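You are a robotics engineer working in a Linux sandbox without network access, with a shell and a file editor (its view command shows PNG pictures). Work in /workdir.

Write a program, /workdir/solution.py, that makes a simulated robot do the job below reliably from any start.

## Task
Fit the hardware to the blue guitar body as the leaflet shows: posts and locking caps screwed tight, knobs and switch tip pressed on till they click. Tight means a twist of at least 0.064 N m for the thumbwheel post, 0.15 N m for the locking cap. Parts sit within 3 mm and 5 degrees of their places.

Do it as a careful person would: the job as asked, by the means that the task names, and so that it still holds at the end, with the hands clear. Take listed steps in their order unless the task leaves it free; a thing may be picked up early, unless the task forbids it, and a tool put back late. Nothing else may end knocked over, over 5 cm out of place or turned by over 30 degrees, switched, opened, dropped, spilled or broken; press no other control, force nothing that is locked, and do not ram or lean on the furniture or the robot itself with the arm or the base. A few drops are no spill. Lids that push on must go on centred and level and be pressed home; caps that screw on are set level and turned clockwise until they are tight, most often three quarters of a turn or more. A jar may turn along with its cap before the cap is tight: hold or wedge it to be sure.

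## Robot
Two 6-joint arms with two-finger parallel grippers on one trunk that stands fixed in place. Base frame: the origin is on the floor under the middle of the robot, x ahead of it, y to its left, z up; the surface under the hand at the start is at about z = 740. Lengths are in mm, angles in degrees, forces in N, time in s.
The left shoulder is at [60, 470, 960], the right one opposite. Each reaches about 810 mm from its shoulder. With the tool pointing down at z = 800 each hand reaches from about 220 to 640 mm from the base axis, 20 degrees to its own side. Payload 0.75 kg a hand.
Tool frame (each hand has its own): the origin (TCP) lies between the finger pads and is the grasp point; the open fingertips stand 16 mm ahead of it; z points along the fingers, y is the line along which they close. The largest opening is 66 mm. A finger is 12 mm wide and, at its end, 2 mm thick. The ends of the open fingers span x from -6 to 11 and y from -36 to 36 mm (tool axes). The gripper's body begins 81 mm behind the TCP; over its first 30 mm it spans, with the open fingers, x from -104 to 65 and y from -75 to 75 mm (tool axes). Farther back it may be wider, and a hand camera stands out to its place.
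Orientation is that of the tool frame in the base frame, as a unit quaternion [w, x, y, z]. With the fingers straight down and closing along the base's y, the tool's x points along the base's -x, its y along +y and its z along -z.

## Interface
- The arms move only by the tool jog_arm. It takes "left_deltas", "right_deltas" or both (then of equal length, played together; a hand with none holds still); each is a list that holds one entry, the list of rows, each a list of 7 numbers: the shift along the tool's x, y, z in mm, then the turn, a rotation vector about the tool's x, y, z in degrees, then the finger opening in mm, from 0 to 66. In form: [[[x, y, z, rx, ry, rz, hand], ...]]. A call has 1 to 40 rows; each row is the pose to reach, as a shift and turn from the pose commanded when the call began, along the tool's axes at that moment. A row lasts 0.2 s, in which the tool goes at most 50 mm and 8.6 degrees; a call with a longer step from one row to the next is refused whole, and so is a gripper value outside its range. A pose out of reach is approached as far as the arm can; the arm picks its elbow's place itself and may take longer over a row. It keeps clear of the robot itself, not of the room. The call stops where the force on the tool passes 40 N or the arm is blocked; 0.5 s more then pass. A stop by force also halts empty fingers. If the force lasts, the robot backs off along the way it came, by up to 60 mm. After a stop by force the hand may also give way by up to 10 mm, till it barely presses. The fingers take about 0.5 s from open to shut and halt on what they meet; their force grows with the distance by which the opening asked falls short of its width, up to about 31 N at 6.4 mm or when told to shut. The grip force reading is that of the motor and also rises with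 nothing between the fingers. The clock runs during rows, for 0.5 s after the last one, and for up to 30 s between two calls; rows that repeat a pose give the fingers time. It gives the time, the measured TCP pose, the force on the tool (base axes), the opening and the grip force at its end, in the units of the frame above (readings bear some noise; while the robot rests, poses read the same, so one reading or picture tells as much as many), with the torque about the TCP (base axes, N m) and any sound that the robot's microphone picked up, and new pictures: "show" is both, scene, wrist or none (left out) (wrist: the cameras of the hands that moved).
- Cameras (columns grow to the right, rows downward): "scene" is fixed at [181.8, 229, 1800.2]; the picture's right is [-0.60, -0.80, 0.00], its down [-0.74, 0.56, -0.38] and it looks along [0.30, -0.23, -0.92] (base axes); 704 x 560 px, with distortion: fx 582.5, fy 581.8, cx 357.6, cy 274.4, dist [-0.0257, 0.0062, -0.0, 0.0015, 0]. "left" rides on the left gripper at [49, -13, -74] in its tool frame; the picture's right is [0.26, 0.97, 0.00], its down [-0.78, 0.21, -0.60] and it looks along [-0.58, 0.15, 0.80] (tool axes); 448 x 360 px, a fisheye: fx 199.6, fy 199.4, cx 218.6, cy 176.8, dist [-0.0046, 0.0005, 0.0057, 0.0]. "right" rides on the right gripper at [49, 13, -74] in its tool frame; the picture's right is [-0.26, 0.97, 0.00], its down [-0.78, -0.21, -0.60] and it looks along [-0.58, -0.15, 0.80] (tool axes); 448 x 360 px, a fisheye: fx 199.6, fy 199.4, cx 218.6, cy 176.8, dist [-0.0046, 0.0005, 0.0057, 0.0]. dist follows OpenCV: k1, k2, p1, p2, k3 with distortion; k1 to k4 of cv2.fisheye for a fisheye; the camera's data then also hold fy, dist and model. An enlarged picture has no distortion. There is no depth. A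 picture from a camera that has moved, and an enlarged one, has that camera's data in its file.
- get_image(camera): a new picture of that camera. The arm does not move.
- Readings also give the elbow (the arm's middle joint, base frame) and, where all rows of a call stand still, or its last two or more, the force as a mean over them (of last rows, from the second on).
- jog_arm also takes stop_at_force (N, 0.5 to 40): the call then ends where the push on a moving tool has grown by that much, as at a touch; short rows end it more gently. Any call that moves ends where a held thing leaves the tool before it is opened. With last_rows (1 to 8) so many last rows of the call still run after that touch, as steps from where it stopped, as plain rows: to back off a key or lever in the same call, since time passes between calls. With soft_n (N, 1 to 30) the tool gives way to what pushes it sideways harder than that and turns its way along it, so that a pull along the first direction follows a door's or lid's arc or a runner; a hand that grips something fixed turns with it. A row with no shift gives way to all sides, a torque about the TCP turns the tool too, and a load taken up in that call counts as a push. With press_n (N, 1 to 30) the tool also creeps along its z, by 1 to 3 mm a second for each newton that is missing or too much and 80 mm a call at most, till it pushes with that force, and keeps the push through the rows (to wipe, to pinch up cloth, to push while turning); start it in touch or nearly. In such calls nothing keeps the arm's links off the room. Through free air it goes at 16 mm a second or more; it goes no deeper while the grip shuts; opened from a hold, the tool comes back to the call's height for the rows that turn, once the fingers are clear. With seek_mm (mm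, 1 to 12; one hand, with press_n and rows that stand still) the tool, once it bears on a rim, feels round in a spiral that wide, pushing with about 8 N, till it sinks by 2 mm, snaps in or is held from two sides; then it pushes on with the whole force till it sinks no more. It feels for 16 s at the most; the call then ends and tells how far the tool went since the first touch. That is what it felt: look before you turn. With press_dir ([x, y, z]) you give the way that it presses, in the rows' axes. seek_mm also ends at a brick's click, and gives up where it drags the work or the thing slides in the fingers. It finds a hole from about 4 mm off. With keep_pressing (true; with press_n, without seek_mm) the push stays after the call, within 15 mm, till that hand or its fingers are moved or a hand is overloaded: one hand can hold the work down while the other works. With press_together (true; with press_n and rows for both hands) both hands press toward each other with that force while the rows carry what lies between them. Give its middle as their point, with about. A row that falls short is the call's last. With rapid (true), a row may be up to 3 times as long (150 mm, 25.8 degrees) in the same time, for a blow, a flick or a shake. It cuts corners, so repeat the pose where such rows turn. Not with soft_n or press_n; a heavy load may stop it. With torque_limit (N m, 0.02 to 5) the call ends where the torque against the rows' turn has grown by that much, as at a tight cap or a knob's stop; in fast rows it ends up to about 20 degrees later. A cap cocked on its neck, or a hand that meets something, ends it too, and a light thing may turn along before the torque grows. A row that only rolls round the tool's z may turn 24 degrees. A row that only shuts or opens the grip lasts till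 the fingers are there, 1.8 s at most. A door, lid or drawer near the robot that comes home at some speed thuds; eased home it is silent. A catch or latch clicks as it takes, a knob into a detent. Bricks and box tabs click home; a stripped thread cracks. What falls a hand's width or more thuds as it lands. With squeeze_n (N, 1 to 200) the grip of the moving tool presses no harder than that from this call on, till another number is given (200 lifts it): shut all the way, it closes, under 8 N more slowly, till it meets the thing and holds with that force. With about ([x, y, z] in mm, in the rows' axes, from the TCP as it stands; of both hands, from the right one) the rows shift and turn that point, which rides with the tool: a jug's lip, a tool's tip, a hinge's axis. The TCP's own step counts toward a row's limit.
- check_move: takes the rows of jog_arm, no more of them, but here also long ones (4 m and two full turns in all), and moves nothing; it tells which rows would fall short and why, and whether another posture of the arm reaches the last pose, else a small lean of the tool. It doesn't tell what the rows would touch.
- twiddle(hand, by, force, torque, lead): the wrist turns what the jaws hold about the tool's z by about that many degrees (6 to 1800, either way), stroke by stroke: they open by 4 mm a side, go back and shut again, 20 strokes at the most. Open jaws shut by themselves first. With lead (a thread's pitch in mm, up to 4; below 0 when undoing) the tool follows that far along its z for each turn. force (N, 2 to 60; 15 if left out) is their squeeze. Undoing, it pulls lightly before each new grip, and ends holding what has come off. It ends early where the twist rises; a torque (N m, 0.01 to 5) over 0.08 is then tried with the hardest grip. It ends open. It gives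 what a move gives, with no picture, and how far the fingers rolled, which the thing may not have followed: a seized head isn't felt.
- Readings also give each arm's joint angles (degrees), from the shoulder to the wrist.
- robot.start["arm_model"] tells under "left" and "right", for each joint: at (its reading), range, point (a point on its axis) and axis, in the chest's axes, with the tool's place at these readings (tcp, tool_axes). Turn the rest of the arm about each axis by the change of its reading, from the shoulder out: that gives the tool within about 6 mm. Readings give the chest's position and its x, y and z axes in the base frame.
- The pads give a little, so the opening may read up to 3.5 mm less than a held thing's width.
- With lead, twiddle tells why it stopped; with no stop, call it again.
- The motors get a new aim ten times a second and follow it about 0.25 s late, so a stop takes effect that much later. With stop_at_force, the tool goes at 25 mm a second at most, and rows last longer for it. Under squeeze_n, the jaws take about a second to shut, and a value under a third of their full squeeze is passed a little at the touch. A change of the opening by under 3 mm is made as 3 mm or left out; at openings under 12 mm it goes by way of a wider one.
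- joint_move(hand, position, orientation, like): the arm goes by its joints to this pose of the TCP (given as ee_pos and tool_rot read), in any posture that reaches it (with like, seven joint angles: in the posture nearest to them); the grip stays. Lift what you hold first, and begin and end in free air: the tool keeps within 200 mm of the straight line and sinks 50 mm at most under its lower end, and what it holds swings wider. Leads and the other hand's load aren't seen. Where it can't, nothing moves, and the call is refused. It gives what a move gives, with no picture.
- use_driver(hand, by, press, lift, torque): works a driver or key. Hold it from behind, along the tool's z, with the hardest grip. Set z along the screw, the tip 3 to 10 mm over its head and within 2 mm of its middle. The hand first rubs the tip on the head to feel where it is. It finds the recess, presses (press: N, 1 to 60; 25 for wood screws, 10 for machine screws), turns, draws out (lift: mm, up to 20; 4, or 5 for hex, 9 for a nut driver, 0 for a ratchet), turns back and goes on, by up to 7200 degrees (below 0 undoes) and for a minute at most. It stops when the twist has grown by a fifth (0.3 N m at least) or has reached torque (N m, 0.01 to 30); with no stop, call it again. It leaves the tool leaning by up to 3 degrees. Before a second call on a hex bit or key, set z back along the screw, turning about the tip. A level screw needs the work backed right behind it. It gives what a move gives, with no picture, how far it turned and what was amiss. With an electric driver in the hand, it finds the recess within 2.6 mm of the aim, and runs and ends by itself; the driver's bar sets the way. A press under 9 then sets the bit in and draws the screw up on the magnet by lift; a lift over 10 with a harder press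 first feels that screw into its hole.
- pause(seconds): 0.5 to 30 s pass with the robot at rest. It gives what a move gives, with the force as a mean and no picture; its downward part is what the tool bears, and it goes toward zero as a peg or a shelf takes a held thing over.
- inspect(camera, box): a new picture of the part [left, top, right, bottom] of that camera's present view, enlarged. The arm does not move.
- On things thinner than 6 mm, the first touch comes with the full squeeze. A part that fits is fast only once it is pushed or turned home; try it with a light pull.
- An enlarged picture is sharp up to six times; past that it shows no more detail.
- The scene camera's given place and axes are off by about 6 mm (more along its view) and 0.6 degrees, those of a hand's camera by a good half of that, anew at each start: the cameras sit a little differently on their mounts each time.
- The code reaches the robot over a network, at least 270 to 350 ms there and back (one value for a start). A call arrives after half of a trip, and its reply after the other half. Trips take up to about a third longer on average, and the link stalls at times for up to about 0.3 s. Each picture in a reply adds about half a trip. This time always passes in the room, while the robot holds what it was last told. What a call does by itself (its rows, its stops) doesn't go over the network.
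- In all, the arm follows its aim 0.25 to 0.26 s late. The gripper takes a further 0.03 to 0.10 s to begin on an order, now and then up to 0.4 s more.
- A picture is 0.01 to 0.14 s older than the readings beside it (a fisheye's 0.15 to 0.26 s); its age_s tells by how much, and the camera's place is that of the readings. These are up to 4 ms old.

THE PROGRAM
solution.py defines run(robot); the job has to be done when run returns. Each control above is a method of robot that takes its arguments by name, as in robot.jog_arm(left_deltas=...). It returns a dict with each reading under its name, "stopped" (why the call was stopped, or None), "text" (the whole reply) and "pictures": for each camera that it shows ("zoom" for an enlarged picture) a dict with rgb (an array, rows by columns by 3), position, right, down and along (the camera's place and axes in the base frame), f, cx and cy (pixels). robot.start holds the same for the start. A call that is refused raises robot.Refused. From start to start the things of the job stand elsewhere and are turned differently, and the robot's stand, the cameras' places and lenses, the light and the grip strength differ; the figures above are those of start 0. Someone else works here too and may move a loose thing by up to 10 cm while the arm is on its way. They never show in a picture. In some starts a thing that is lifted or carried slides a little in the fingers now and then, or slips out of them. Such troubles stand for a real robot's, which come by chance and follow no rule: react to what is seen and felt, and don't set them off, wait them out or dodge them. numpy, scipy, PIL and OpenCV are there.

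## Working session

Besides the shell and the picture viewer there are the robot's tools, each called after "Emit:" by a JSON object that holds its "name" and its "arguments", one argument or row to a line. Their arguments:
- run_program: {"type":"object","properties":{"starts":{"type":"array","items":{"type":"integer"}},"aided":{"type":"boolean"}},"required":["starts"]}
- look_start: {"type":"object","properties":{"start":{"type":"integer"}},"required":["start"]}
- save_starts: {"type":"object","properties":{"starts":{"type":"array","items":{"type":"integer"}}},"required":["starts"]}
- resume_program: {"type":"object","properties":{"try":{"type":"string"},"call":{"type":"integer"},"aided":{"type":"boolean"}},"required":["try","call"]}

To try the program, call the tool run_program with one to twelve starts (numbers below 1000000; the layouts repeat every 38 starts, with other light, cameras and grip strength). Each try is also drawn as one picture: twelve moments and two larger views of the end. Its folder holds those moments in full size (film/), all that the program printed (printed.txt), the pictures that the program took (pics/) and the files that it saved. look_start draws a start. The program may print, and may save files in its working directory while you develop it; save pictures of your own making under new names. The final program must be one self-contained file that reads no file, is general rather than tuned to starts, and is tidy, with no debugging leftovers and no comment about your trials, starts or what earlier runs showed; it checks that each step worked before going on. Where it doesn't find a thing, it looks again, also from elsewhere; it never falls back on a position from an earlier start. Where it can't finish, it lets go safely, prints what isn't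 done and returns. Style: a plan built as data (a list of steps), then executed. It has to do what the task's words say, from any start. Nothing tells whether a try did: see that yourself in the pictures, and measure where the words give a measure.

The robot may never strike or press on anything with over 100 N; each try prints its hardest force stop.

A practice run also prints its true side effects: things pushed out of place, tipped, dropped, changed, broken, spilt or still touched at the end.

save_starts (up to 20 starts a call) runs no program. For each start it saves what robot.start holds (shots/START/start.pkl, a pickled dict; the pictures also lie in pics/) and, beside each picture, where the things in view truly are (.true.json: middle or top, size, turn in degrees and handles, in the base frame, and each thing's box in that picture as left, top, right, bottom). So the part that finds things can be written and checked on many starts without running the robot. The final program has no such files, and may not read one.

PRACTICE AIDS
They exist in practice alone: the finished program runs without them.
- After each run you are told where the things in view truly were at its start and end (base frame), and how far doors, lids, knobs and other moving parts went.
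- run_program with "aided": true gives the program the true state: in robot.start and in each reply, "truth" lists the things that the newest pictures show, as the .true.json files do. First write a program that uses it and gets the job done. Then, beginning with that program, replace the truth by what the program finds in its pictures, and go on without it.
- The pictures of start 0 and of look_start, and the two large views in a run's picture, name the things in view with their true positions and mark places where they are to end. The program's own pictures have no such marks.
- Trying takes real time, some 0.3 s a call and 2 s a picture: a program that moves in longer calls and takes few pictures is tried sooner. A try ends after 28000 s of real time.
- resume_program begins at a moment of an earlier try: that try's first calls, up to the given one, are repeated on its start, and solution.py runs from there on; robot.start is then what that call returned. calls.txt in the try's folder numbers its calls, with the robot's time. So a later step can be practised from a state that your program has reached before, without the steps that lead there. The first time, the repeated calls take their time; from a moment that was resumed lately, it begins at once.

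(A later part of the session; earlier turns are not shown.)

Emit:
{"name": "run_program", "arguments": {
  "starts": [4,6,7,8,10,12,18,0,1,9,13,14],
  "aided": true
}}

```text
start 4: the program ran to its end; ended at 3428 s after 1557 calls; force stops 0; side effects: none; picture: runs/014_start4/film.png
truly, at the start (base frame, mm): black humbucker pickup middle [618.0, 381.0, 762.0], turned -29.0 degrees; pickup ring middle [740.0, 350.0, 749.0], turned -97.0 degrees; cream humbucker pickup middle [686.0, 268.0, 762.0], turned -164.0 degrees; pickup ring middle [546.0, 259.0, 752.0], turned -128.0 degrees; guitar bridge middle [673.0, -276.0, 755.0], turned 80.0 degrees; brass saddle middle [443.0, 269.0, 756.0], turned 18.0 degrees; brass saddle middle [396.0, 254.0, 756.0], turned -100.0 degrees; brass saddle middle [499.0, 364.0, 756.0], turned 48.0 degrees; brass saddle middle [390.0, 303.0, 756.0], turned -168.0 degrees; brass saddle middle [674.0, 353.0, 756.0], turned 103.0 degrees; brass saddle middle [460.0, 389.0, 756.0], turned -66.0 degrees; tailpiece middle [690.0, -379.0, 755.0], turned 22.0 degrees; thumbwheel post middle [623.0, -370.0, 760.0], turned 96.0 degrees; locking cap middle [722.0, -224.0, 750.0], turned 18.0 degrees; thumbwheel post middle [440.0, -284.0, 760.0], turned 94.0 degrees; locking cap middle [358.0, -399.0, 750.0], turned 88.0 degrees
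truly, at the end (base frame, mm): black humbucker pickup middle [538.0, -2.0, 790.0], turned -89.0 degrees; pickup ring middle [539.0, -90.0, 796.0], turned -89.0 degrees; cream humbucker pickup middle [539.0, -90.0, 790.0], turned 91.0 degrees; pickup ring middle [538.0, -2.0, 796.0], turned -89.0 degrees; guitar bridge middle [537.0, 42.0, 805.0], turned 92.0 degrees; brass saddle middle [563.0, 43.0, 812.0], turned 93.0 degrees; brass saddle middle [553.0, 42.0, 812.0], turned 92.0 degrees; brass saddle middle [532.0, 42.0, 812.0], turned -89.0 degrees; brass saddle middle [542.0, 42.0, 812.0], turned -88.0 degrees; brass saddle middle [521.0, 41.0, 812.0], turned 92.0 degrees; brass saddle middle [510.0, 41.0, 812.0], turned 93.0 degrees; tailpiece middle [536.0, 90.0, 801.0], turned -88.0 degrees; thumbwheel post middle [494.0, 41.0, 797.0], turned -145.0 degrees; locking cap middle [493.0, 89.0, 814.0], turned -136.0 degrees; thumbwheel post middle [580.0, 43.0, 797.0], turned -131.0 degrees; locking cap middle [579.0, 91.0, 814.0], turned 117.0 degrees
bridge at (0, 44): it is not on its place; looking again
bridge at (0, 44): the fingers did not get hold of it; looking again
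saddle at (-15.75, 44): it does not go in; setting it aside
locking cap at (43, 92): it is not where it was; looking again
ut
    part = self.advance(part, step)
  File "solution.py", line 2433, in advance
    if Rec.t > LIMIT: raise RuntimeError('late')
                      ^^^^^^^^^^^^^^^^^^^^^^^^^^
RuntimeError: late

start 6: the program ran to its end; ended at 2908 s after 1234 calls; force stops 0; side effects: none; picture: runs/014_start6/film.png
truly, at the start (base frame, mm): black humbucker pickup middle [616.0, 250.0, 762.0], turned -128.0 degrees; pickup ring middle [509.0, 247.0, 752.0], turned -46.0 degrees; cream humbucker pickup middle [620.0, 110.0, 762.0], turned -93.0 degrees; pickup ring middle [519.0, 104.0, 752.0], turned -94.0 degrees; guitar bridge middle [593.0, -491.0, 755.0], turned 38.0 degrees; brass saddle middle [703.0, 177.0, 756.0], turned -179.0 degrees; brass saddle middle [576.0, 192.0, 756.0], turned -47.0 degrees; brass saddle middle [417.0, 179.0, 756.0], turned -90.0 degrees; brass saddle middle [450.0, 156.0, 756.0], turned -166.0 degrees; brass saddle middle [704.0, 229.0, 756.0], turned 80.0 degrees; brass saddle middle [509.0, 167.0, 756.0], turned 21.0 degrees; tailpiece middle [697.0, -507.0, 755.0], turned 135.0 degrees; thumbwheel post middle [423.0, -470.0, 760.0], turned 31.0 degrees; locking cap middle [706.0, -431.0, 755.0], turned 166.0 degrees; thumbwheel post middle [418.0, -518.0, 760.0], turned 65.0 degrees; locking cap middle [502.0, -573.0, 755.0], turned -145.0 degrees
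truly, at the end (base frame, mm): black humbucker pickup middle [541.0, -155.0, 790.0], turned -90.0 degrees; pickup ring middle [541.0, -243.0, 796.0], turned -90.0 degrees; cream humbucker pickup middle [541.0, -244.0, 790.0], turned -90.0 degrees; pickup ring middle [541.0, -156.0, 796.0], turned -90.0 degrees; guitar bridge middle [540.0, -112.0, 805.0], turned 90.0 degrees; brass saddle middle [546.0, -112.0, 812.0], turned 90.0 degrees; brass saddle middle [535.0, -112.0, 812.0], turned -90.0 degrees; brass saddle middle [525.0, -112.0, 812.0], turned -90.0 degrees; brass saddle middle [556.0, -112.0, 812.0], turned 91.0 degrees; brass saddle middle [514.0, -112.0, 812.0], turned 90.0 degrees; brass saddle middle [567.0, -112.0, 812.0], turned -90.0 degrees; tailpiece middle [540.0, -63.0, 801.0], turned 90.0 degrees; thumbwheel post middle [583.0, -112.0, 797.0], turned -119.0 degrees; thumbwheel post middle [497.0, -112.0, 797.0], turned 138.0 degrees; locking cap middle [497.0, -64.0, 814.0], turned 107.0 degrees; black control knob middle [448.0, -138.0, 804.0], turned -34.0 degrees
bridge at (0, 44): the fingers did not get hold of it; looking again

start 7: the program ran to its end; ended at 2711 s after 1185 calls; force stops 0; side effects: none; picture: runs/014_start7/film.png
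truly, at the start (base frame, mm): black humbucker pickup middle [597.0, 375.0, 762.0], turned -90.0 degrees; pickup ring middle [472.0, 375.0, 752.0], turned -90.0 degrees; cream humbucker pickup middle [661.0, 270.0, 762.0], turned -152.0 degrees; pickup ring middle [450.0, 276.0, 752.0], turned 19.0 degrees; guitar bridge middle [676.0, -276.0, 753.0], turned 47.0 degrees; brass saddle middle [688.0, 341.0, 747.0], turned -4.0 degrees; brass saddle middle [519.0, 232.0, 756.0], turned -115.0 degrees; brass saddle middle [547.0, 319.0, 756.0], turned 160.0 degrees; brass saddle middle [521.0, 323.0, 756.0], turned -85.0 degrees; brass saddle middle [408.0, 348.0, 756.0], turned -62.0 degrees; brass saddle middle [337.0, 265.0, 756.0], turned -31.0 degrees; tailpiece middle [515.0, -348.0, 755.0], turned 7.0 degrees; thumbwheel post middle [355.0, -366.0, 760.0], turned -34.0 degrees; locking cap middle [555.0, -257.0, 755.0], turned -47.0 degrees; thumbwheel post middle [578.0, -319.0, 760.0], turned -27.0 degrees; locking cap middle [618.0, -422.0, 755.0], turned 127.0 degrees
truly, at the end (base frame, mm): black humbucker pickup middle [490.0, -4.0, 790.0], turned -90.0 degrees; pickup ring middle [492.0, -92.0, 796.0], turned -90.0 degrees; cream humbucker pickup middle [491.0, -92.0, 790.0], turned -90.0 degrees; pickup ring middle [490.0, -4.0, 796.0], turned 90.0 degrees; guitar bridge middle [491.0, 39.0, 805.0], turned 90.0 degrees; brass saddle middle [464.0, 40.0, 812.0], turned 90.0 degrees; brass saddle middle [517.0, 40.0, 812.0], turned -89.0 degrees; brass saddle middle [496.0, 40.0, 812.0], turned -89.0 degrees; brass saddle middle [485.0, 40.0, 812.0], turned 92.0 degrees; brass saddle middle [475.0, 39.0, 812.0], turned 91.0 degrees; brass saddle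 middle [506.0, 40.0, 812.0], turned -90.0 degrees; tailpiece middle [491.0, 87.0, 801.0], turned 90.0 degrees; thumbwheel post middle [448.0, 39.0, 797.0], turned -91.0 degrees; locking cap middle [534.0, 87.0, 814.0], turned -150.0 degrees; thumbwheel post middle [534.0, 39.0, 797.0], turned -106.0 degrees; locking cap middle [448.0, 87.0, 814.0], turned -119.0 degrees
cream pickup at (0, -88): it is not where it was; looking again
thumbwheel post at (43, 44): it cannot be put on as it is held; setting it aside
thumbwheel post at (43, 44): it cannot be put on as it is held; setting it aside

start 8: the program ran to its end; ended at 2788 s after 1241 calls; force stops 0; side effects: none; picture: runs/014_start8/film.png
truly, at the start (base frame, mm): black humbucker pickup middle [570.0, 280.0, 762.0], turned -116.0 degrees; pickup ring middle [438.0, 274.0, 752.0], turned 167.0 degrees; cream humbucker pickup middle [587.0, 133.0, 762.0], turned 70.0 degrees; pickup ring middle [422.0, 180.0, 752.0], turned -90.0 degrees; guitar bridge middle [570.0, -421.0, 755.0], turned 79.0 degrees; brass saddle middle [282.0, 250.0, 756.0], turned -92.0 degrees; brass saddle middle [370.0, 247.0, 756.0], turned -50.0 degrees; brass saddle middle [284.0, 299.0, 756.0], turned -166.0 degrees; brass saddle middle [394.0, 140.0, 756.0], turned -12.0 degrees; brass saddle middle [546.0, 221.0, 756.0], turned -78.0 degrees; brass saddle middle [359.0, 212.0, 756.0], turned 146.0 degrees; tailpiece middle [537.0, -465.0, 755.0], turned -90.0 degrees; thumbwheel post middle [319.0, -348.0, 760.0], turned -14.0 degrees; locking cap middle [280.0, -399.0, 755.0], turned 47.0 degrees; thumbwheel post middle [689.0, -313.0, 751.0], turned 36.0 degrees; locking cap middle [460.0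, -484.0, 755.0], turned -172.0 degrees
truly, at the end (base frame, mm): black humbucker pickup middle [441.0, -106.0, 790.0], turned 90.0 degrees; pickup ring middle [441.0, -106.0, 796.0], turned 91.0 degrees; cream humbucker pickup middle [441.0, -194.0, 790.0], turned 90.0 degrees; pickup ring middle [442.0, -194.0, 796.0], turned 90.0 degrees; guitar bridge middle [441.0, -62.0, 805.0], turned 90.0 degrees; brass saddle middle [436.0, -62.0, 812.0], turned 90.0 degrees; brass saddle middle [425.0, -62.0, 812.0], turned 90.0 degrees; brass saddle middle [415.0, -62.0, 812.0], turned 90.0 degrees; brass saddle middle [467.0, -62.0, 812.0], turned -90.0 degrees; brass saddle middle [447.0, -62.0, 812.0], turned -90.0 degrees; brass saddle middle [457.0, -62.0, 812.0], turned 90.0 degrees; tailpiece middle [441.0, -14.0, 801.0], turned 90.0 degrees; thumbwheel post middle [484.0, -62.0, 797.0], turned -122.0 degrees; locking cap middle [484.0, -14.0, 814.0], turned -91.0 degrees; thumbwheel post middle [398.0, -63.0, 797.0], turned -114.0 degrees; locking cap middle [398.0, -15.0, 814.0], turned 128.0 degrees
pickup ring at (0, 0): it is not where it was; looking again

start 10: the program ran to its end; ended at 3043 s after 1400 calls; force stops 1, the hardest at 46 N; side effects: none; picture: runs/014_start10/film.png
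truly, at the start (base frame, mm): black humbucker pickup middle [607.0, 286.0, 762.0], turned 175.0 degrees; pickup ring middle [472.0, 325.0, 752.0], turned -90.0 degrees; cream humbucker pickup middle [690.0, 212.0, 759.0], turned 135.0 degrees; pickup ring middle [498.0, 229.0, 752.0], turned -157.0 degrees; guitar bridge middle [308.0, -377.0, 750.0], turned -175.0 degrees; brass saddle middle [422.0, 187.0, 756.0], turned -10.0 degrees; brass saddle middle [536.0, 301.0, 756.0], turned 172.0 degrees; brass saddle middle [409.0, 335.0, 756.0], turned -86.0 degrees; brass saddle middle [335.0, 323.0, 756.0], turned -66.0 degrees; brass saddle middle [564.0, 269.0, 756.0], turned 3.0 degrees; brass saddle middle [559.0, 227.0, 756.0], turned -115.0 degrees; tailpiece middle [587.0, -415.0, 755.0], turned -90.0 degrees; thumbwheel post middle [609.0, -342.0, 760.0], turned 46.0 degrees; locking cap middle [650.0, -303.0, 755.0], turned -15.0 degrees; thumbwheel post middle [500.0, -363.0, 759.0], turned 24.0 degrees; locking cap middle [528.0, -501.0, 746.0], turned 81.0 degrees
truly, at the end (base frame, mm): black humbucker pickup middle [493.0, -58.0, 790.0], turned 90.0 degrees; pickup ring middle [493.0, -147.0, 796.0], turned 90.0 degrees; cream humbucker pickup middle [493.0, -146.0, 790.0], turned -90.0 degrees; pickup ring middle [493.0, -58.0, 796.0], turned 90.0 degrees; guitar bridge middle [493.0, -15.0, 805.0], turned 90.0 degrees; brass saddle middle [488.0, -15.0, 812.0], turned -90.0 degrees; brass saddle middle [467.0, -15.0, 812.0], turned 89.0 degrees; brass saddle middle [477.0, -15.0, 812.0], turned 89.0 degrees; tailpiece middle [493.0, 33.0, 801.0], turned -90.0 degrees; thumbwheel post middle [536.0, -15.0, 797.0], turned -148.0 degrees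; locking cap middle [536.0, 33.0, 814.0], turned -12.0 degrees; thumbwheel post middle [450.0, -15.0, 797.0], turned -177.0 degrees; locking cap middle [450.0, 33.0, 814.0], turned 11.0 degrees; black control knob middle [385.0, 13.0, 804.0], turned 109.0 degrees; black control knob middle [401.0, -41.0, 804.0], turned 79.0 degrees; black control knob middle [401.0, 69.0, 804.0], turned 59.0 degrees
saddle at (15.75, 44): it cannot be put on as it is held; setting it aside
saddle at (5.25, 44): it cannot be put on as it is held; setting it aside

start 12: the program ran to its end; ended at 2869 s after 1182 calls; force stops 0; side effects: none; picture: runs/014_start12/film.png
truly, at the start (base frame, mm): black humbucker pickup middle [611.0, 361.0, 762.0], turned 3.0 degrees; pickup ring middle [512.0, 357.0, 752.0], turned 90.0 degrees; cream humbucker pickup middle [716.0, 245.0, 762.0], turned -107.0 degrees; pickup ring middle [587.0, 243.0, 752.0], turned -72.0 degrees; guitar bridge middle [739.0, -306.0, 751.0], turned -150.0 degrees; brass saddle middle [459.0, 308.0, 756.0], turned 26.0 degrees; brass saddle middle [440.0, 259.0, 756.0], turned 38.0 degrees; brass saddle middle [540.0, 399.0, 756.0], turned 50.0 degrees; brass saddle middle [499.0, 232.0, 756.0], turned -118.0 degrees; brass saddle middle [723.0, 338.0, 747.0], turned 83.0 degrees; brass saddle middle [573.0, 317.0, 756.0], turned -170.0 degrees; tailpiece middle [637.0, -365.0, 755.0], turned -90.0 degrees; thumbwheel post middle [383.0, -379.0, 760.0], turned 75.0 degrees; locking cap middle [511.0, -280.0, 755.0], turned -99.0 degrees; thumbwheel post middle [549.0, -322.0, 760.0], turned -12.0 degrees; locking cap middle [589.0, -398.0, 755.0], turned -2.0 degrees
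truly, at the end (base frame, mm): black humbucker pickup middle [539.0, -3.0, 790.0], turned 91.0 degrees; pickup ring middle [541.0, -92.0, 796.0], turned -89.0 degrees; cream humbucker pickup middle [540.0, -92.0, 790.0], turned 91.0 degrees; pickup ring middle [539.0, -4.0, 796.0], turned -89.0 degrees; guitar bridge middle [743.0, -305.0, 746.0], turned -155.0 degrees; brass saddle middle [459.0, 308.0, 756.0], turned 26.0 degrees; brass saddle middle [440.0, 259.0, 756.0], turned 38.0 degrees; brass saddle middle [540.0, 399.0, 756.0], turned 50.0 degrees; brass saddle middle [499.0, 232.0, 756.0], turned -118.0 degrees; brass saddle middle [723.0, 338.0, 747.0], turned 83.0 degrees; brass saddle middle [573.0, 317.0, 756.0], turned -170.0 degrees; tailpiece middle [538.0, 88.0, 801.0], turned 91.0 degrees; thumbwheel post middle [496.0, 39.0, 797.0], turned -90.0 degrees; locking cap middle [581.0, 89.0, 814.0], turned 176.0 degrees; thumbwheel post middle [582.0, 41.0, 797.0], turned -169.0 degrees; locking cap middle [495.0, 87.0, 814.0], turned 75.0 degrees
thumbwheel post at (43, 44): it cannot be put on as it is held; setting it aside
thumbwheel post at (43, 44): it cannot be put on as it is held; setting it aside
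bridge at (0, 44): no grasp takes it to its place; looking again
bridge at (0, 44): no grasp takes it to its place; looking again
bridge at (0, 44): no grasp takes it to its place; looking again
bridge at (0, 44): no grasp takes it to its place; looking again
bridge at (0, 44): no grasp takes it to its place; looking again
bridge at (0, 44): no grasp takes it to its place; looking again
bridge at (0, 44): no grasp takes it to its place; looking again
bridge at (0, 44): no grasp takes it to its place; looking again
bridge at (0, 44): no grasp takes it to its place; looking again
bridge at (0, 44): no grasp takes it to its place; looking again
FAILED 6 10 attempts were not enough
tailpiece at (0, 92): it is not where it was; looking again

start 18: the program ran to its end; ended at 2641 s after 1182 calls; force stops 0; side effects: none; picture: runs/014_start18/film.png
truly, at the start (base frame, mm): black humbucker pickup middle [627.0, 312.0, 759.0], turned -162.0 degrees; pickup ring middle [444.0, 396.0, 752.0], turned 16.0 degrees; cream humbucker pickup middle [525.0, 240.0, 762.0], turned 97.0 degrees; pickup ring middle [390.0, 260.0, 752.0], turned -180.0 degrees; guitar bridge middle [581.0, -265.0, 755.0], turned 70.0 degrees; brass saddle middle [291.0, 326.0, 756.0], turned 161.0 degrees; brass saddle middle [522.0, 322.0, 756.0], turned 119.0 degrees; brass saddle middle [371.0, 380.0, 756.0], turned 61.0 degrees; brass saddle middle [290.0, 237.0, 756.0], turned 3.0 degrees; brass saddle middle [339.0, 246.0, 756.0], turned 80.0 degrees; brass saddle middle [607.0, 381.0, 756.0], turned 3.0 degrees; tailpiece middle [607.0, -357.0, 755.0], turned -165.0 degrees; thumbwheel post middle [510.0, -353.0, 760.0], turned 100.0 degrees; locking cap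 middle [279.0, -336.0, 755.0], turned -79.0 degrees; thumbwheel post middle [448.0, -310.0, 760.0], turned -122.0 degrees; locking cap middle [300.0, -420.0, 755.0], turned -62.0 degrees
truly, at the end (base frame, mm): black humbucker pickup middle [442.0, -5.0, 790.0], turned -90.0 degrees; pickup ring middle [441.0, -94.0, 796.0], turned 90.0 degrees; cream humbucker pickup middle [441.0, -94.0, 790.0], turned -90.0 degrees; pickup ring middle [443.0, -6.0, 796.0], turned 90.0 degrees; guitar bridge middle [442.0, 39.0, 805.0], turned 90.0 degrees; brass saddle middle [426.0, 39.0, 812.0], turned 90.0 degrees; brass saddle middle [458.0, 39.0, 812.0], turned -90.0 degrees; brass saddle middle [447.0, 39.0, 812.0], turned -90.0 degrees; brass saddle middle [415.0, 39.0, 812.0], turned 91.0 degrees; brass saddle middle [468.0, 39.0, 812.0], turned -91.0 degrees; brass saddle middle [436.0, 39.0, 812.0], turned 91.0 degrees; tailpiece middle [442.0, 87.0, 801.0], turned 90.0 degrees; thumbwheel post middle [399.0, 39.0, 797.0], turned -88.0 degrees; locking cap middle [485.0, 86.0, 814.0], turned 90.0 degrees; thumbwheel post middle [485.0, 38.0, 797.0], turned -152.0 degrees; locking cap middle [399.0, 87.0, 814.0], turned 118.0 degrees
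thumbwheel post at (43, 44): it cannot be put on as it is held; setting it aside

start 0: the program ran to its end; ended at 2238 s after 949 calls; force stops 0; side effects: none; picture: runs/014_start0/film.png
truly, at the start (base frame, mm): black humbucker pickup middle [640.0, 252.0, 758.0], turned -79.0 degrees; pickup ring middle [423.0, 391.0, 752.0], turned 22.0 degrees; cream humbucker pickup middle [637.0, 371.0, 753.0], turned 5.0 degrees; pickup ring middle [402.0, 255.0, 752.0], turned 150.0 degrees; guitar bridge middle [526.0, -266.0, 755.0], turned 77.0 degrees; brass saddle middle [282.0, 307.0, 756.0], turned 144.0 degrees; brass saddle middle [358.0, 346.0, 756.0], turned 12.0 degrees; brass saddle middle [487.0, 353.0, 756.0], turned -94.0 degrees; brass saddle middle [511.0, 242.0, 756.0], turned -165.0 degrees; brass saddle middle [565.0, 346.0, 756.0], turned -38.0 degrees; brass saddle middle [489.0, 276.0, 756.0], turned 59.0 degrees; tailpiece middle [537.0, -325.0, 755.0], turned -70.0 degrees; thumbwheel post middle [640.0, -327.0, 751.0], turned -69.0 degrees; locking cap middle [610.0, -375.0, 755.0], turned 99.0 degrees; thumbwheel post middle [317.0, -303.0, 760.0], turned 66.0 degrees; locking cap middle [513.0, -434.0, 755.0], turned 47.0 degrees
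truly, at the end (base frame, mm): black humbucker pickup middle [442.0, -6.0, 790.0], turned -90.0 degrees; pickup ring middle [443.0, -93.0, 796.0], turned 90.0 degrees; cream humbucker pickup middle [442.0, -94.0, 790.0], turned -90.0 degrees; pickup ring middle [442.0, -6.0, 796.0], turned -90.0 degrees; guitar bridge middle [442.0, 38.0, 805.0], turned 90.0 degrees; brass saddle middle [427.0, 38.0, 812.0], turned -90.0 degrees; brass saddle middle [437.0, 38.0, 812.0], turned -90.0 degrees; brass saddle middle [448.0, 38.0, 812.0], turned 91.0 degrees; brass saddle middle [469.0, 38.0, 812.0], turned 89.0 degrees; brass saddle middle [416.0, 38.0, 812.0], turned -90.0 degrees; brass saddle middle [458.0, 38.0, 812.0], turned -90.0 degrees; tailpiece middle [443.0, 86.0, 801.0], turned 90.0 degrees; thumbwheel post middle [486.0, 38.0, 797.0], turned -131.0 degrees; locking cap middle [486.0, 86.0, 814.0], turned 178.0 degrees; thumbwheel post middle [400.0, 38.0, 797.0], turned -88.0 degrees; locking cap middle [400.0, 86.0, 814.0], turned -21.0 degrees

start 1: the program ran to its end; ended at 2449 s after 995 calls; force stops 0; side effects: guitar bridge on the floor; picture: runs/014_start1/film.png
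truly, at the start (base frame, mm): black humbucker pickup middle [686.0, 362.0, 759.0], turned 101.0 degrees; pickup ring middle [673.0, 255.0, 751.0], turned 82.0 degrees; cream humbucker pickup middle [532.0, 272.0, 762.0], turned 50.0 degrees; pickup ring middle [441.0, 283.0, 752.0], turned -171.0 degrees; guitar bridge middle [636.0, -276.0, 755.0], turned -126.0 degrees; brass saddle middle [349.0, 397.0, 756.0], turned 102.0 degrees; brass saddle middle [555.0, 341.0, 756.0], turned -138.0 degrees; brass saddle middle [333.0, 260.0, 756.0], turned 95.0 degrees; brass saddle middle [613.0, 332.0, 756.0], turned -94.0 degrees; brass saddle middle [391.0, 292.0, 756.0], turned 125.0 degrees; brass saddle middle [380.0, 395.0, 756.0], turned -168.0 degrees; tailpiece middle [612.0, -364.0, 755.0], turned 119.0 degrees; thumbwheel post middle [496.0, -355.0, 760.0], turned 52.0 degrees; locking cap middle [385.0, -269.0, 755.0], turned -153.0 degrees; thumbwheel post middle [517.0, -281.0, 760.0], turned -17.0 degrees; locking cap middle [414.0, -433.0, 755.0], turned -66.0 degrees
truly, at the end (base frame, mm): black humbucker pickup middle [492.0, -3.0, 790.0], turned 90.0 degrees; pickup ring middle [491.0, -91.0, 796.0], turned 90.0 degrees; cream humbucker pickup middle [491.0, -91.0, 790.0], turned 90.0 degrees; pickup ring middle [492.0, -3.0, 796.0], turned 89.0 degrees; guitar bridge middle [303.0, 93.0, 6.0], turned 40.0 degrees; brass saddle middle [349.0, 397.0, 756.0], turned 102.0 degrees; brass saddle middle [555.0, 341.0, 756.0], turned -138.0 degrees; brass saddle middle [333.0, 260.0, 756.0], turned 95.0 degrees; brass saddle middle [613.0, 332.0, 756.0], turned -94.0 degrees; brass saddle middle [391.0, 292.0, 756.0], turned 125.0 degrees; brass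 saddle middle [380.0, 395.0, 756.0], turned -168.0 degrees; tailpiece middle [491.0, 89.0, 801.0], turned -91.0 degrees; thumbwheel post middle [448.0, 41.0, 797.0], turned -116.0 degrees; locking cap middle [534.0, 89.0, 814.0], turned 21.0 degrees; thumbwheel post middle [534.0, 41.0, 797.0], turned -150.0 degrees; locking cap middle [448.0, 89.0, 814.0], turned 126.0 degrees
bridge at (0, 44): the fingers did not get hold of it; looking again
FAILED 6 no bridge is to be seen

start 9: the program ran to its end; ended at 3182 s after 1459 calls; force stops 0; side effects: none; picture: runs/014_start9/film.png
truly, at the start (base frame, mm): black humbucker pickup middle [682.0, 252.0, 759.0], turned -121.0 degrees; pickup ring middle [472.0, 275.0, 752.0], turned -90.0 degrees; cream humbucker pickup middle [564.0, 148.0, 762.0], turned -134.0 degrees; pickup ring middle [582.0, 237.0, 752.0], turned -87.0 degrees; guitar bridge middle [587.0, -375.0, 755.0], turned -90.0 degrees; brass saddle middle [430.0, 224.0, 756.0], turned 25.0 degrees; brass saddle middle [394.0, 267.0, 756.0], turned 158.0 degrees; brass saddle middle [475.0, 139.0, 756.0], turned -71.0 degrees; brass saddle middle [425.0, 201.0, 756.0], turned -179.0 degrees; brass saddle middle [335.0, 271.0, 756.0], turned -165.0 degrees; brass saddle middle [347.0, 219.0, 756.0], turned 12.0 degrees; tailpiece middle [587.0, -465.0, 755.0], turned -90.0 degrees; thumbwheel post middle [562.0, -414.0, 760.0], turned 140.0 degrees; locking cap middle [720.0, -477.0, 746.0], turned -59.0 degrees; thumbwheel post middle [339.0, -469.0, 760.0], turned -173.0 degrees; locking cap middle [657.0, -500.0, 755.0], turned 56.0 degrees
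truly, at the end (base frame, mm): black humbucker pickup middle [493.0, -105.0, 790.0], turned 90.0 degrees; pickup ring middle [492.0, -193.0, 796.0], turned 89.0 degrees; cream humbucker pickup middle [493.0, -193.0, 790.0], turned -91.0 degrees; pickup ring middle [493.0, -105.0, 796.0], turned -90.0 degrees; guitar bridge middle [494.0, -61.0, 805.0], turned -90.0 degrees; brass saddle middle [468.0, -61.0, 812.0], turned -90.0 degrees; brass saddle middle [478.0, -61.0, 812.0], turned 89.0 degrees; tailpiece middle [494.0, -13.0, 801.0], turned -91.0 degrees; thumbwheel post middle [451.0, -60.0, 797.0], turned 141.0 degrees; locking cap middle [451.0, -12.0, 814.0], turned 68.0 degrees; black control knob middle [401.0, -86.0, 804.0], turned 166.0 degrees; black control knob middle [402.0, 24.0, 804.0], turned -54.0 degrees; black control knob middle [386.0, -32.0, 804.0], turned 97.0 degrees; amber switch tip middle [570.0, -249.0, 806.0], turned -53.0 degrees
thumbwheel post at (43, 44): it cannot be put on as it is held; setting it aside
thumbwheel post at (43, 44): it is not where it was; looking again
saddle at (-15.75, 44): it is not on its place; looking again
knob at (-92, 128): no grasp takes it to its place; looking again

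start 13: the program ran to its end; ended at 3458 s after 1932 calls; force stops 0; side effects: none; picture: runs/014_start13/film.png
truly, at the start (base frame, mm): black humbucker pickup middle [588.0, 259.0, 762.0], turned -122.0 degrees; pickup ring middle [370.0, 280.0, 752.0], turned 168.0 degrees; cream humbucker pickup middle [547.0, 180.0, 762.0], turned -90.0 degrees; pickup ring middle [422.0, 180.0, 752.0], turned -90.0 degrees; guitar bridge middle [616.0, -394.0, 754.0], turned 108.0 degrees; brass saddle middle [461.0, 221.0, 756.0], turned -48.0 degrees; brass saddle middle [511.0, 271.0, 756.0], turned -80.0 degrees; brass saddle middle [504.0, 139.0, 756.0], turned 59.0 degrees; brass saddle middle [491.0, 170.0, 756.0], turned -49.0 degrees; brass saddle middle [606.0, 192.0, 756.0], turned 42.0 degrees; brass saddle middle [458.0, 242.0, 756.0], turned -166.0 degrees; tailpiece middle [537.0, -465.0, 755.0], turned -90.0 degrees; thumbwheel post middle [361.0, -443.0, 760.0], turned -169.0 degrees; locking cap middle [483.0, -388.0, 755.0], turned 75.0 degrees; thumbwheel post middle [639.0, -459.0, 751.0], turned 74.0 degrees; locking cap middle [433.0, -554.0, 746.0], turned 77.0 degrees
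truly, at the end (base frame, mm): black humbucker pickup middle [442.0, -107.0, 790.0], turned 90.0 degrees; pickup ring middle [443.0, -195.0, 796.0], turned 91.0 degrees; cream humbucker pickup middle [443.0, -195.0, 790.0], turned 91.0 degrees; pickup ring middle [443.0, -107.0, 796.0], turned 89.0 degrees; guitar bridge middle [442.0, -63.0, 805.0], turned 90.0 degrees; brass saddle middle [469.0, -63.0, 812.0], turned 90.0 degrees; brass saddle middle [512.0, 270.0, 756.0], turned -80.0 degrees; brass saddle middle [448.0, -63.0, 812.0], turned 90.0 degrees; brass saddle middle [459.0, -63.0, 812.0], turned 90.0 degrees; brass saddle middle [376.0, 265.0, 756.0], turned -150.0 degrees; brass saddle middle [433.0, 264.0, 756.0], turned 149.0 degrees; tailpiece middle [538.0, -466.0, 755.0], turned -90.0 degrees; thumbwheel post middle [399.0, -63.0, 797.0], turned -73.0 degrees; locking cap middle [484.0, -389.0, 755.0], turned 75.0 degrees; thumbwheel post middle [485.0, -63.0, 797.0], turned -105.0 degrees; locking cap middle [433.0, -554.0, 746.0], turned 77.0 degrees
cream pickup at (0, -88): it is not where it was; looking again
thumbwheel post at (43, 44): it is not where it was; looking again
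bridge at (0, 44): it is not where it was; looking again
saddle at (26.25, 44): it does not go in; setting it aside
saddle at (26.25, 44): it does not go in; setting it aside
saddle at (26.25, 44): it slipped out of the fingers; looking again
saddle at (15.75, 44): it cannot be put on as it is held; setting it aside
saddle at (5.25, 44): it does not go in; setting it aside
saddle at (5.25, 44): it does not go in; setting it aside
saddle at (5.25, 44): it does not go in; setting it aside
saddle at (5.25, 44): it does not go in; setting it aside
saddle at (5.25, 44): it is not where it was; looking again
saddle at (5.25, 44): it cannot be put on as it is held; setting it aside
saddle at (5.25, 44): it cannot be put on as it is held; setting it aside
saddle at (5.25, 44): it is not where it was; looking again
saddle at (-5.25, 44): it does not go in; setting it aside
saddle at (-5.25, 44): it is not where it was; looking again
ut
    part = self.advance(part, step)
  File "solution.py", line 2433, in advance
    if Rec.t > LIMIT: raise RuntimeError('late')
                      ^^^^^^^^^^^^^^^^^^^^^^^^^^
RuntimeError: late

start 14: the program ran to its end; ended at 2349 s after 1008 calls; force stops 0; side effects: none; picture: runs/014_start14/film.png
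truly, at the start (base frame, mm): black humbucker pickup middle [635.0, 275.0, 759.0], turned 103.0 degrees; pickup ring middle [382.0, 392.0, 752.0], turned 85.0 degrees; cream humbucker pickup middle [522.0, 255.0, 762.0], turned -14.0 degrees; pickup ring middle [422.0, 280.0, 752.0], turned -90.0 degrees; guitar bridge middle [310.0, -354.0, 755.0], turned -162.0 degrees; brass saddle middle [348.0, 283.0, 756.0], turned 150.0 degrees; brass saddle middle [607.0, 376.0, 756.0], turned 93.0 degrees; brass saddle middle [389.0, 237.0, 756.0], turned 99.0 degrees; brass saddle middle [558.0, 356.0, 756.0], turned -82.0 degrees; brass saddle middle [347.0, 237.0, 756.0], turned -142.0 degrees; brass saddle middle [405.0, 322.0, 756.0], turned 145.0 degrees; tailpiece middle [573.0, -359.0, 755.0], turned 109.0 degrees; thumbwheel post middle [412.0, -348.0, 760.0], turned 121.0 degrees; locking cap middle [488.0, -300.0, 755.0], turned 52.0 degrees; thumbwheel post middle [621.0, -258.0, 751.0], turned 2.0 degrees; locking cap middle [532.0, -425.0, 755.0], turned 8.0 degrees
truly, at the end (base frame, mm): black humbucker pickup middle [441.0, -5.0, 790.0], turned 90.0 degrees; pickup ring middle [441.0, -94.0, 796.0], turned 90.0 degrees; cream humbucker pickup middle [441.0, -94.0, 790.0], turned -90.0 degrees; pickup ring middle [441.0, -5.0, 796.0], turned 90.0 degrees; guitar bridge middle [441.0, 39.0, 805.0], turned -90.0 degrees; brass saddle middle [436.0, 39.0, 812.0], turned 89.0 degrees; brass saddle middle [415.0, 39.0, 812.0], turned 90.0 degrees; brass saddle middle [468.0, 39.0, 812.0], turned -90.0 degrees; brass saddle middle [426.0, 39.0, 812.0], turned 90.0 degrees; brass saddle middle [457.0, 39.0, 812.0], turned 90.0 degrees; brass saddle middle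 [447.0, 39.0, 812.0], turned -90.0 degrees; tailpiece middle [442.0, 87.0, 801.0], turned -90.0 degrees; thumbwheel post middle [399.0, 38.0, 797.0], turned -106.0 degrees; locking cap middle [484.0, 87.0, 814.0], turned -22.0 degrees; thumbwheel post middle [485.0, 39.0, 797.0], turned -94.0 degrees; locking cap middle [398.0, 86.0, 814.0], turned -152.0 degrees
cream pickup at (0, -88): it is not where it was; looking again
```

```bash
cd /workdir && cat lg.py && for s in 4 6 7 8 10 12 18 0 1 9 13 14; do echo "== $s"; grep -E "DONE|FAILED" runs/014_start$s/dev.txt | awk '{printf "%s:%s ", $4, $5}'; echo; done
```

```text
import sys,re
for run in sys.argv[2:]:
    print('==',run)
    for l in open(f'/workdir/runs/{run}/dev.txt'):
        if re.search(sys.argv[1],l): print(re.sub(r'\[ ','[',re.sub(r' +',' ',l.rstrip()))[:200].replace('thumbwheel ','').replace('locking ',''))
== 4
0:55 1:91 2:40 3:68 4:366 5:317 6:609 7:70 8:65 9:139 10:56 11:297 12:51 13:91 14:385 15:375 16:63 17:81 18:70 say('DONE',:k, 
== 6
0:201 1:85 2:73 3:71 4:370 5:363 6:80 7:88 8:102 9:89 10:87 11:92 12:91 13:54 14:390 15:281 16:64 17:58 18:67 19:54 
== 7
0:52 1:104 2:50 3:69 4:434 5:276 6:53 7:55 8:50 9:56 10:53 11:84 12:70 13:93 14:415 15:317 16:65 17:88 18:100 19:83 
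== 8
0:84 1:88 2:102 3:77 4:338 5:435 6:52 7:119 8:47 9:120 10:68 11:93 12:136 13:59 14:320 15:276 16:50 17:57 18:55 19:56 
== 10
0:99 1:104 2:96 3:91 4:413 5:320 6:101 7:68 8:107 9:152 10:101 11:81 12:63 13:54 14:412 15:381 16:68 17:61 18:68 19:52 
== 12
0:53 1:89 2:84 3:78 4:445 5:311 FAILED:6 13:199 14:493 15:365 16:69 17:75 18:105 19:82 
== 18
0:50 1:83 2:48 3:81 4:399 5:326 6:55 7:54 8:66 9:75 10:54 11:70 12:155 13:97 14:327 15:314 16:63 17:57 18:66 19:57 
== 0
0:49 1:72 2:62 3:72 4:300 5:258 6:64 7:81 8:45 9:45 10:45 11:56 12:46 13:92 14:276 15:290 16:56 17:76 18:61 19:56 
== 1
0:46 1:77 2:42 3:67 4:326 5:321 FAILED:6 13:86 14:338 15:291 16:67 17:68 18:88 19:52 
== 9
0:88 1:76 2:88 3:78 4:427 5:256 6:44 7:100 8:95 9:81 10:187 11:402 12:131 13:68 14:346 15:324 16:52 17:58 18:86 19:58 
== 13
0:84 1:275 2:74 3:86 4:387 5:255 6:70 7:543 8:256 9:1070 say('DONE',:k, 
== 14
0:53 1:99 2:46 3:74 4:328 5:285 6:50 7:53 8:42 9:52 10:45 11:48 12:52 13:89 14:323 15:286 16:74 17:83 18:70 19:62 
```

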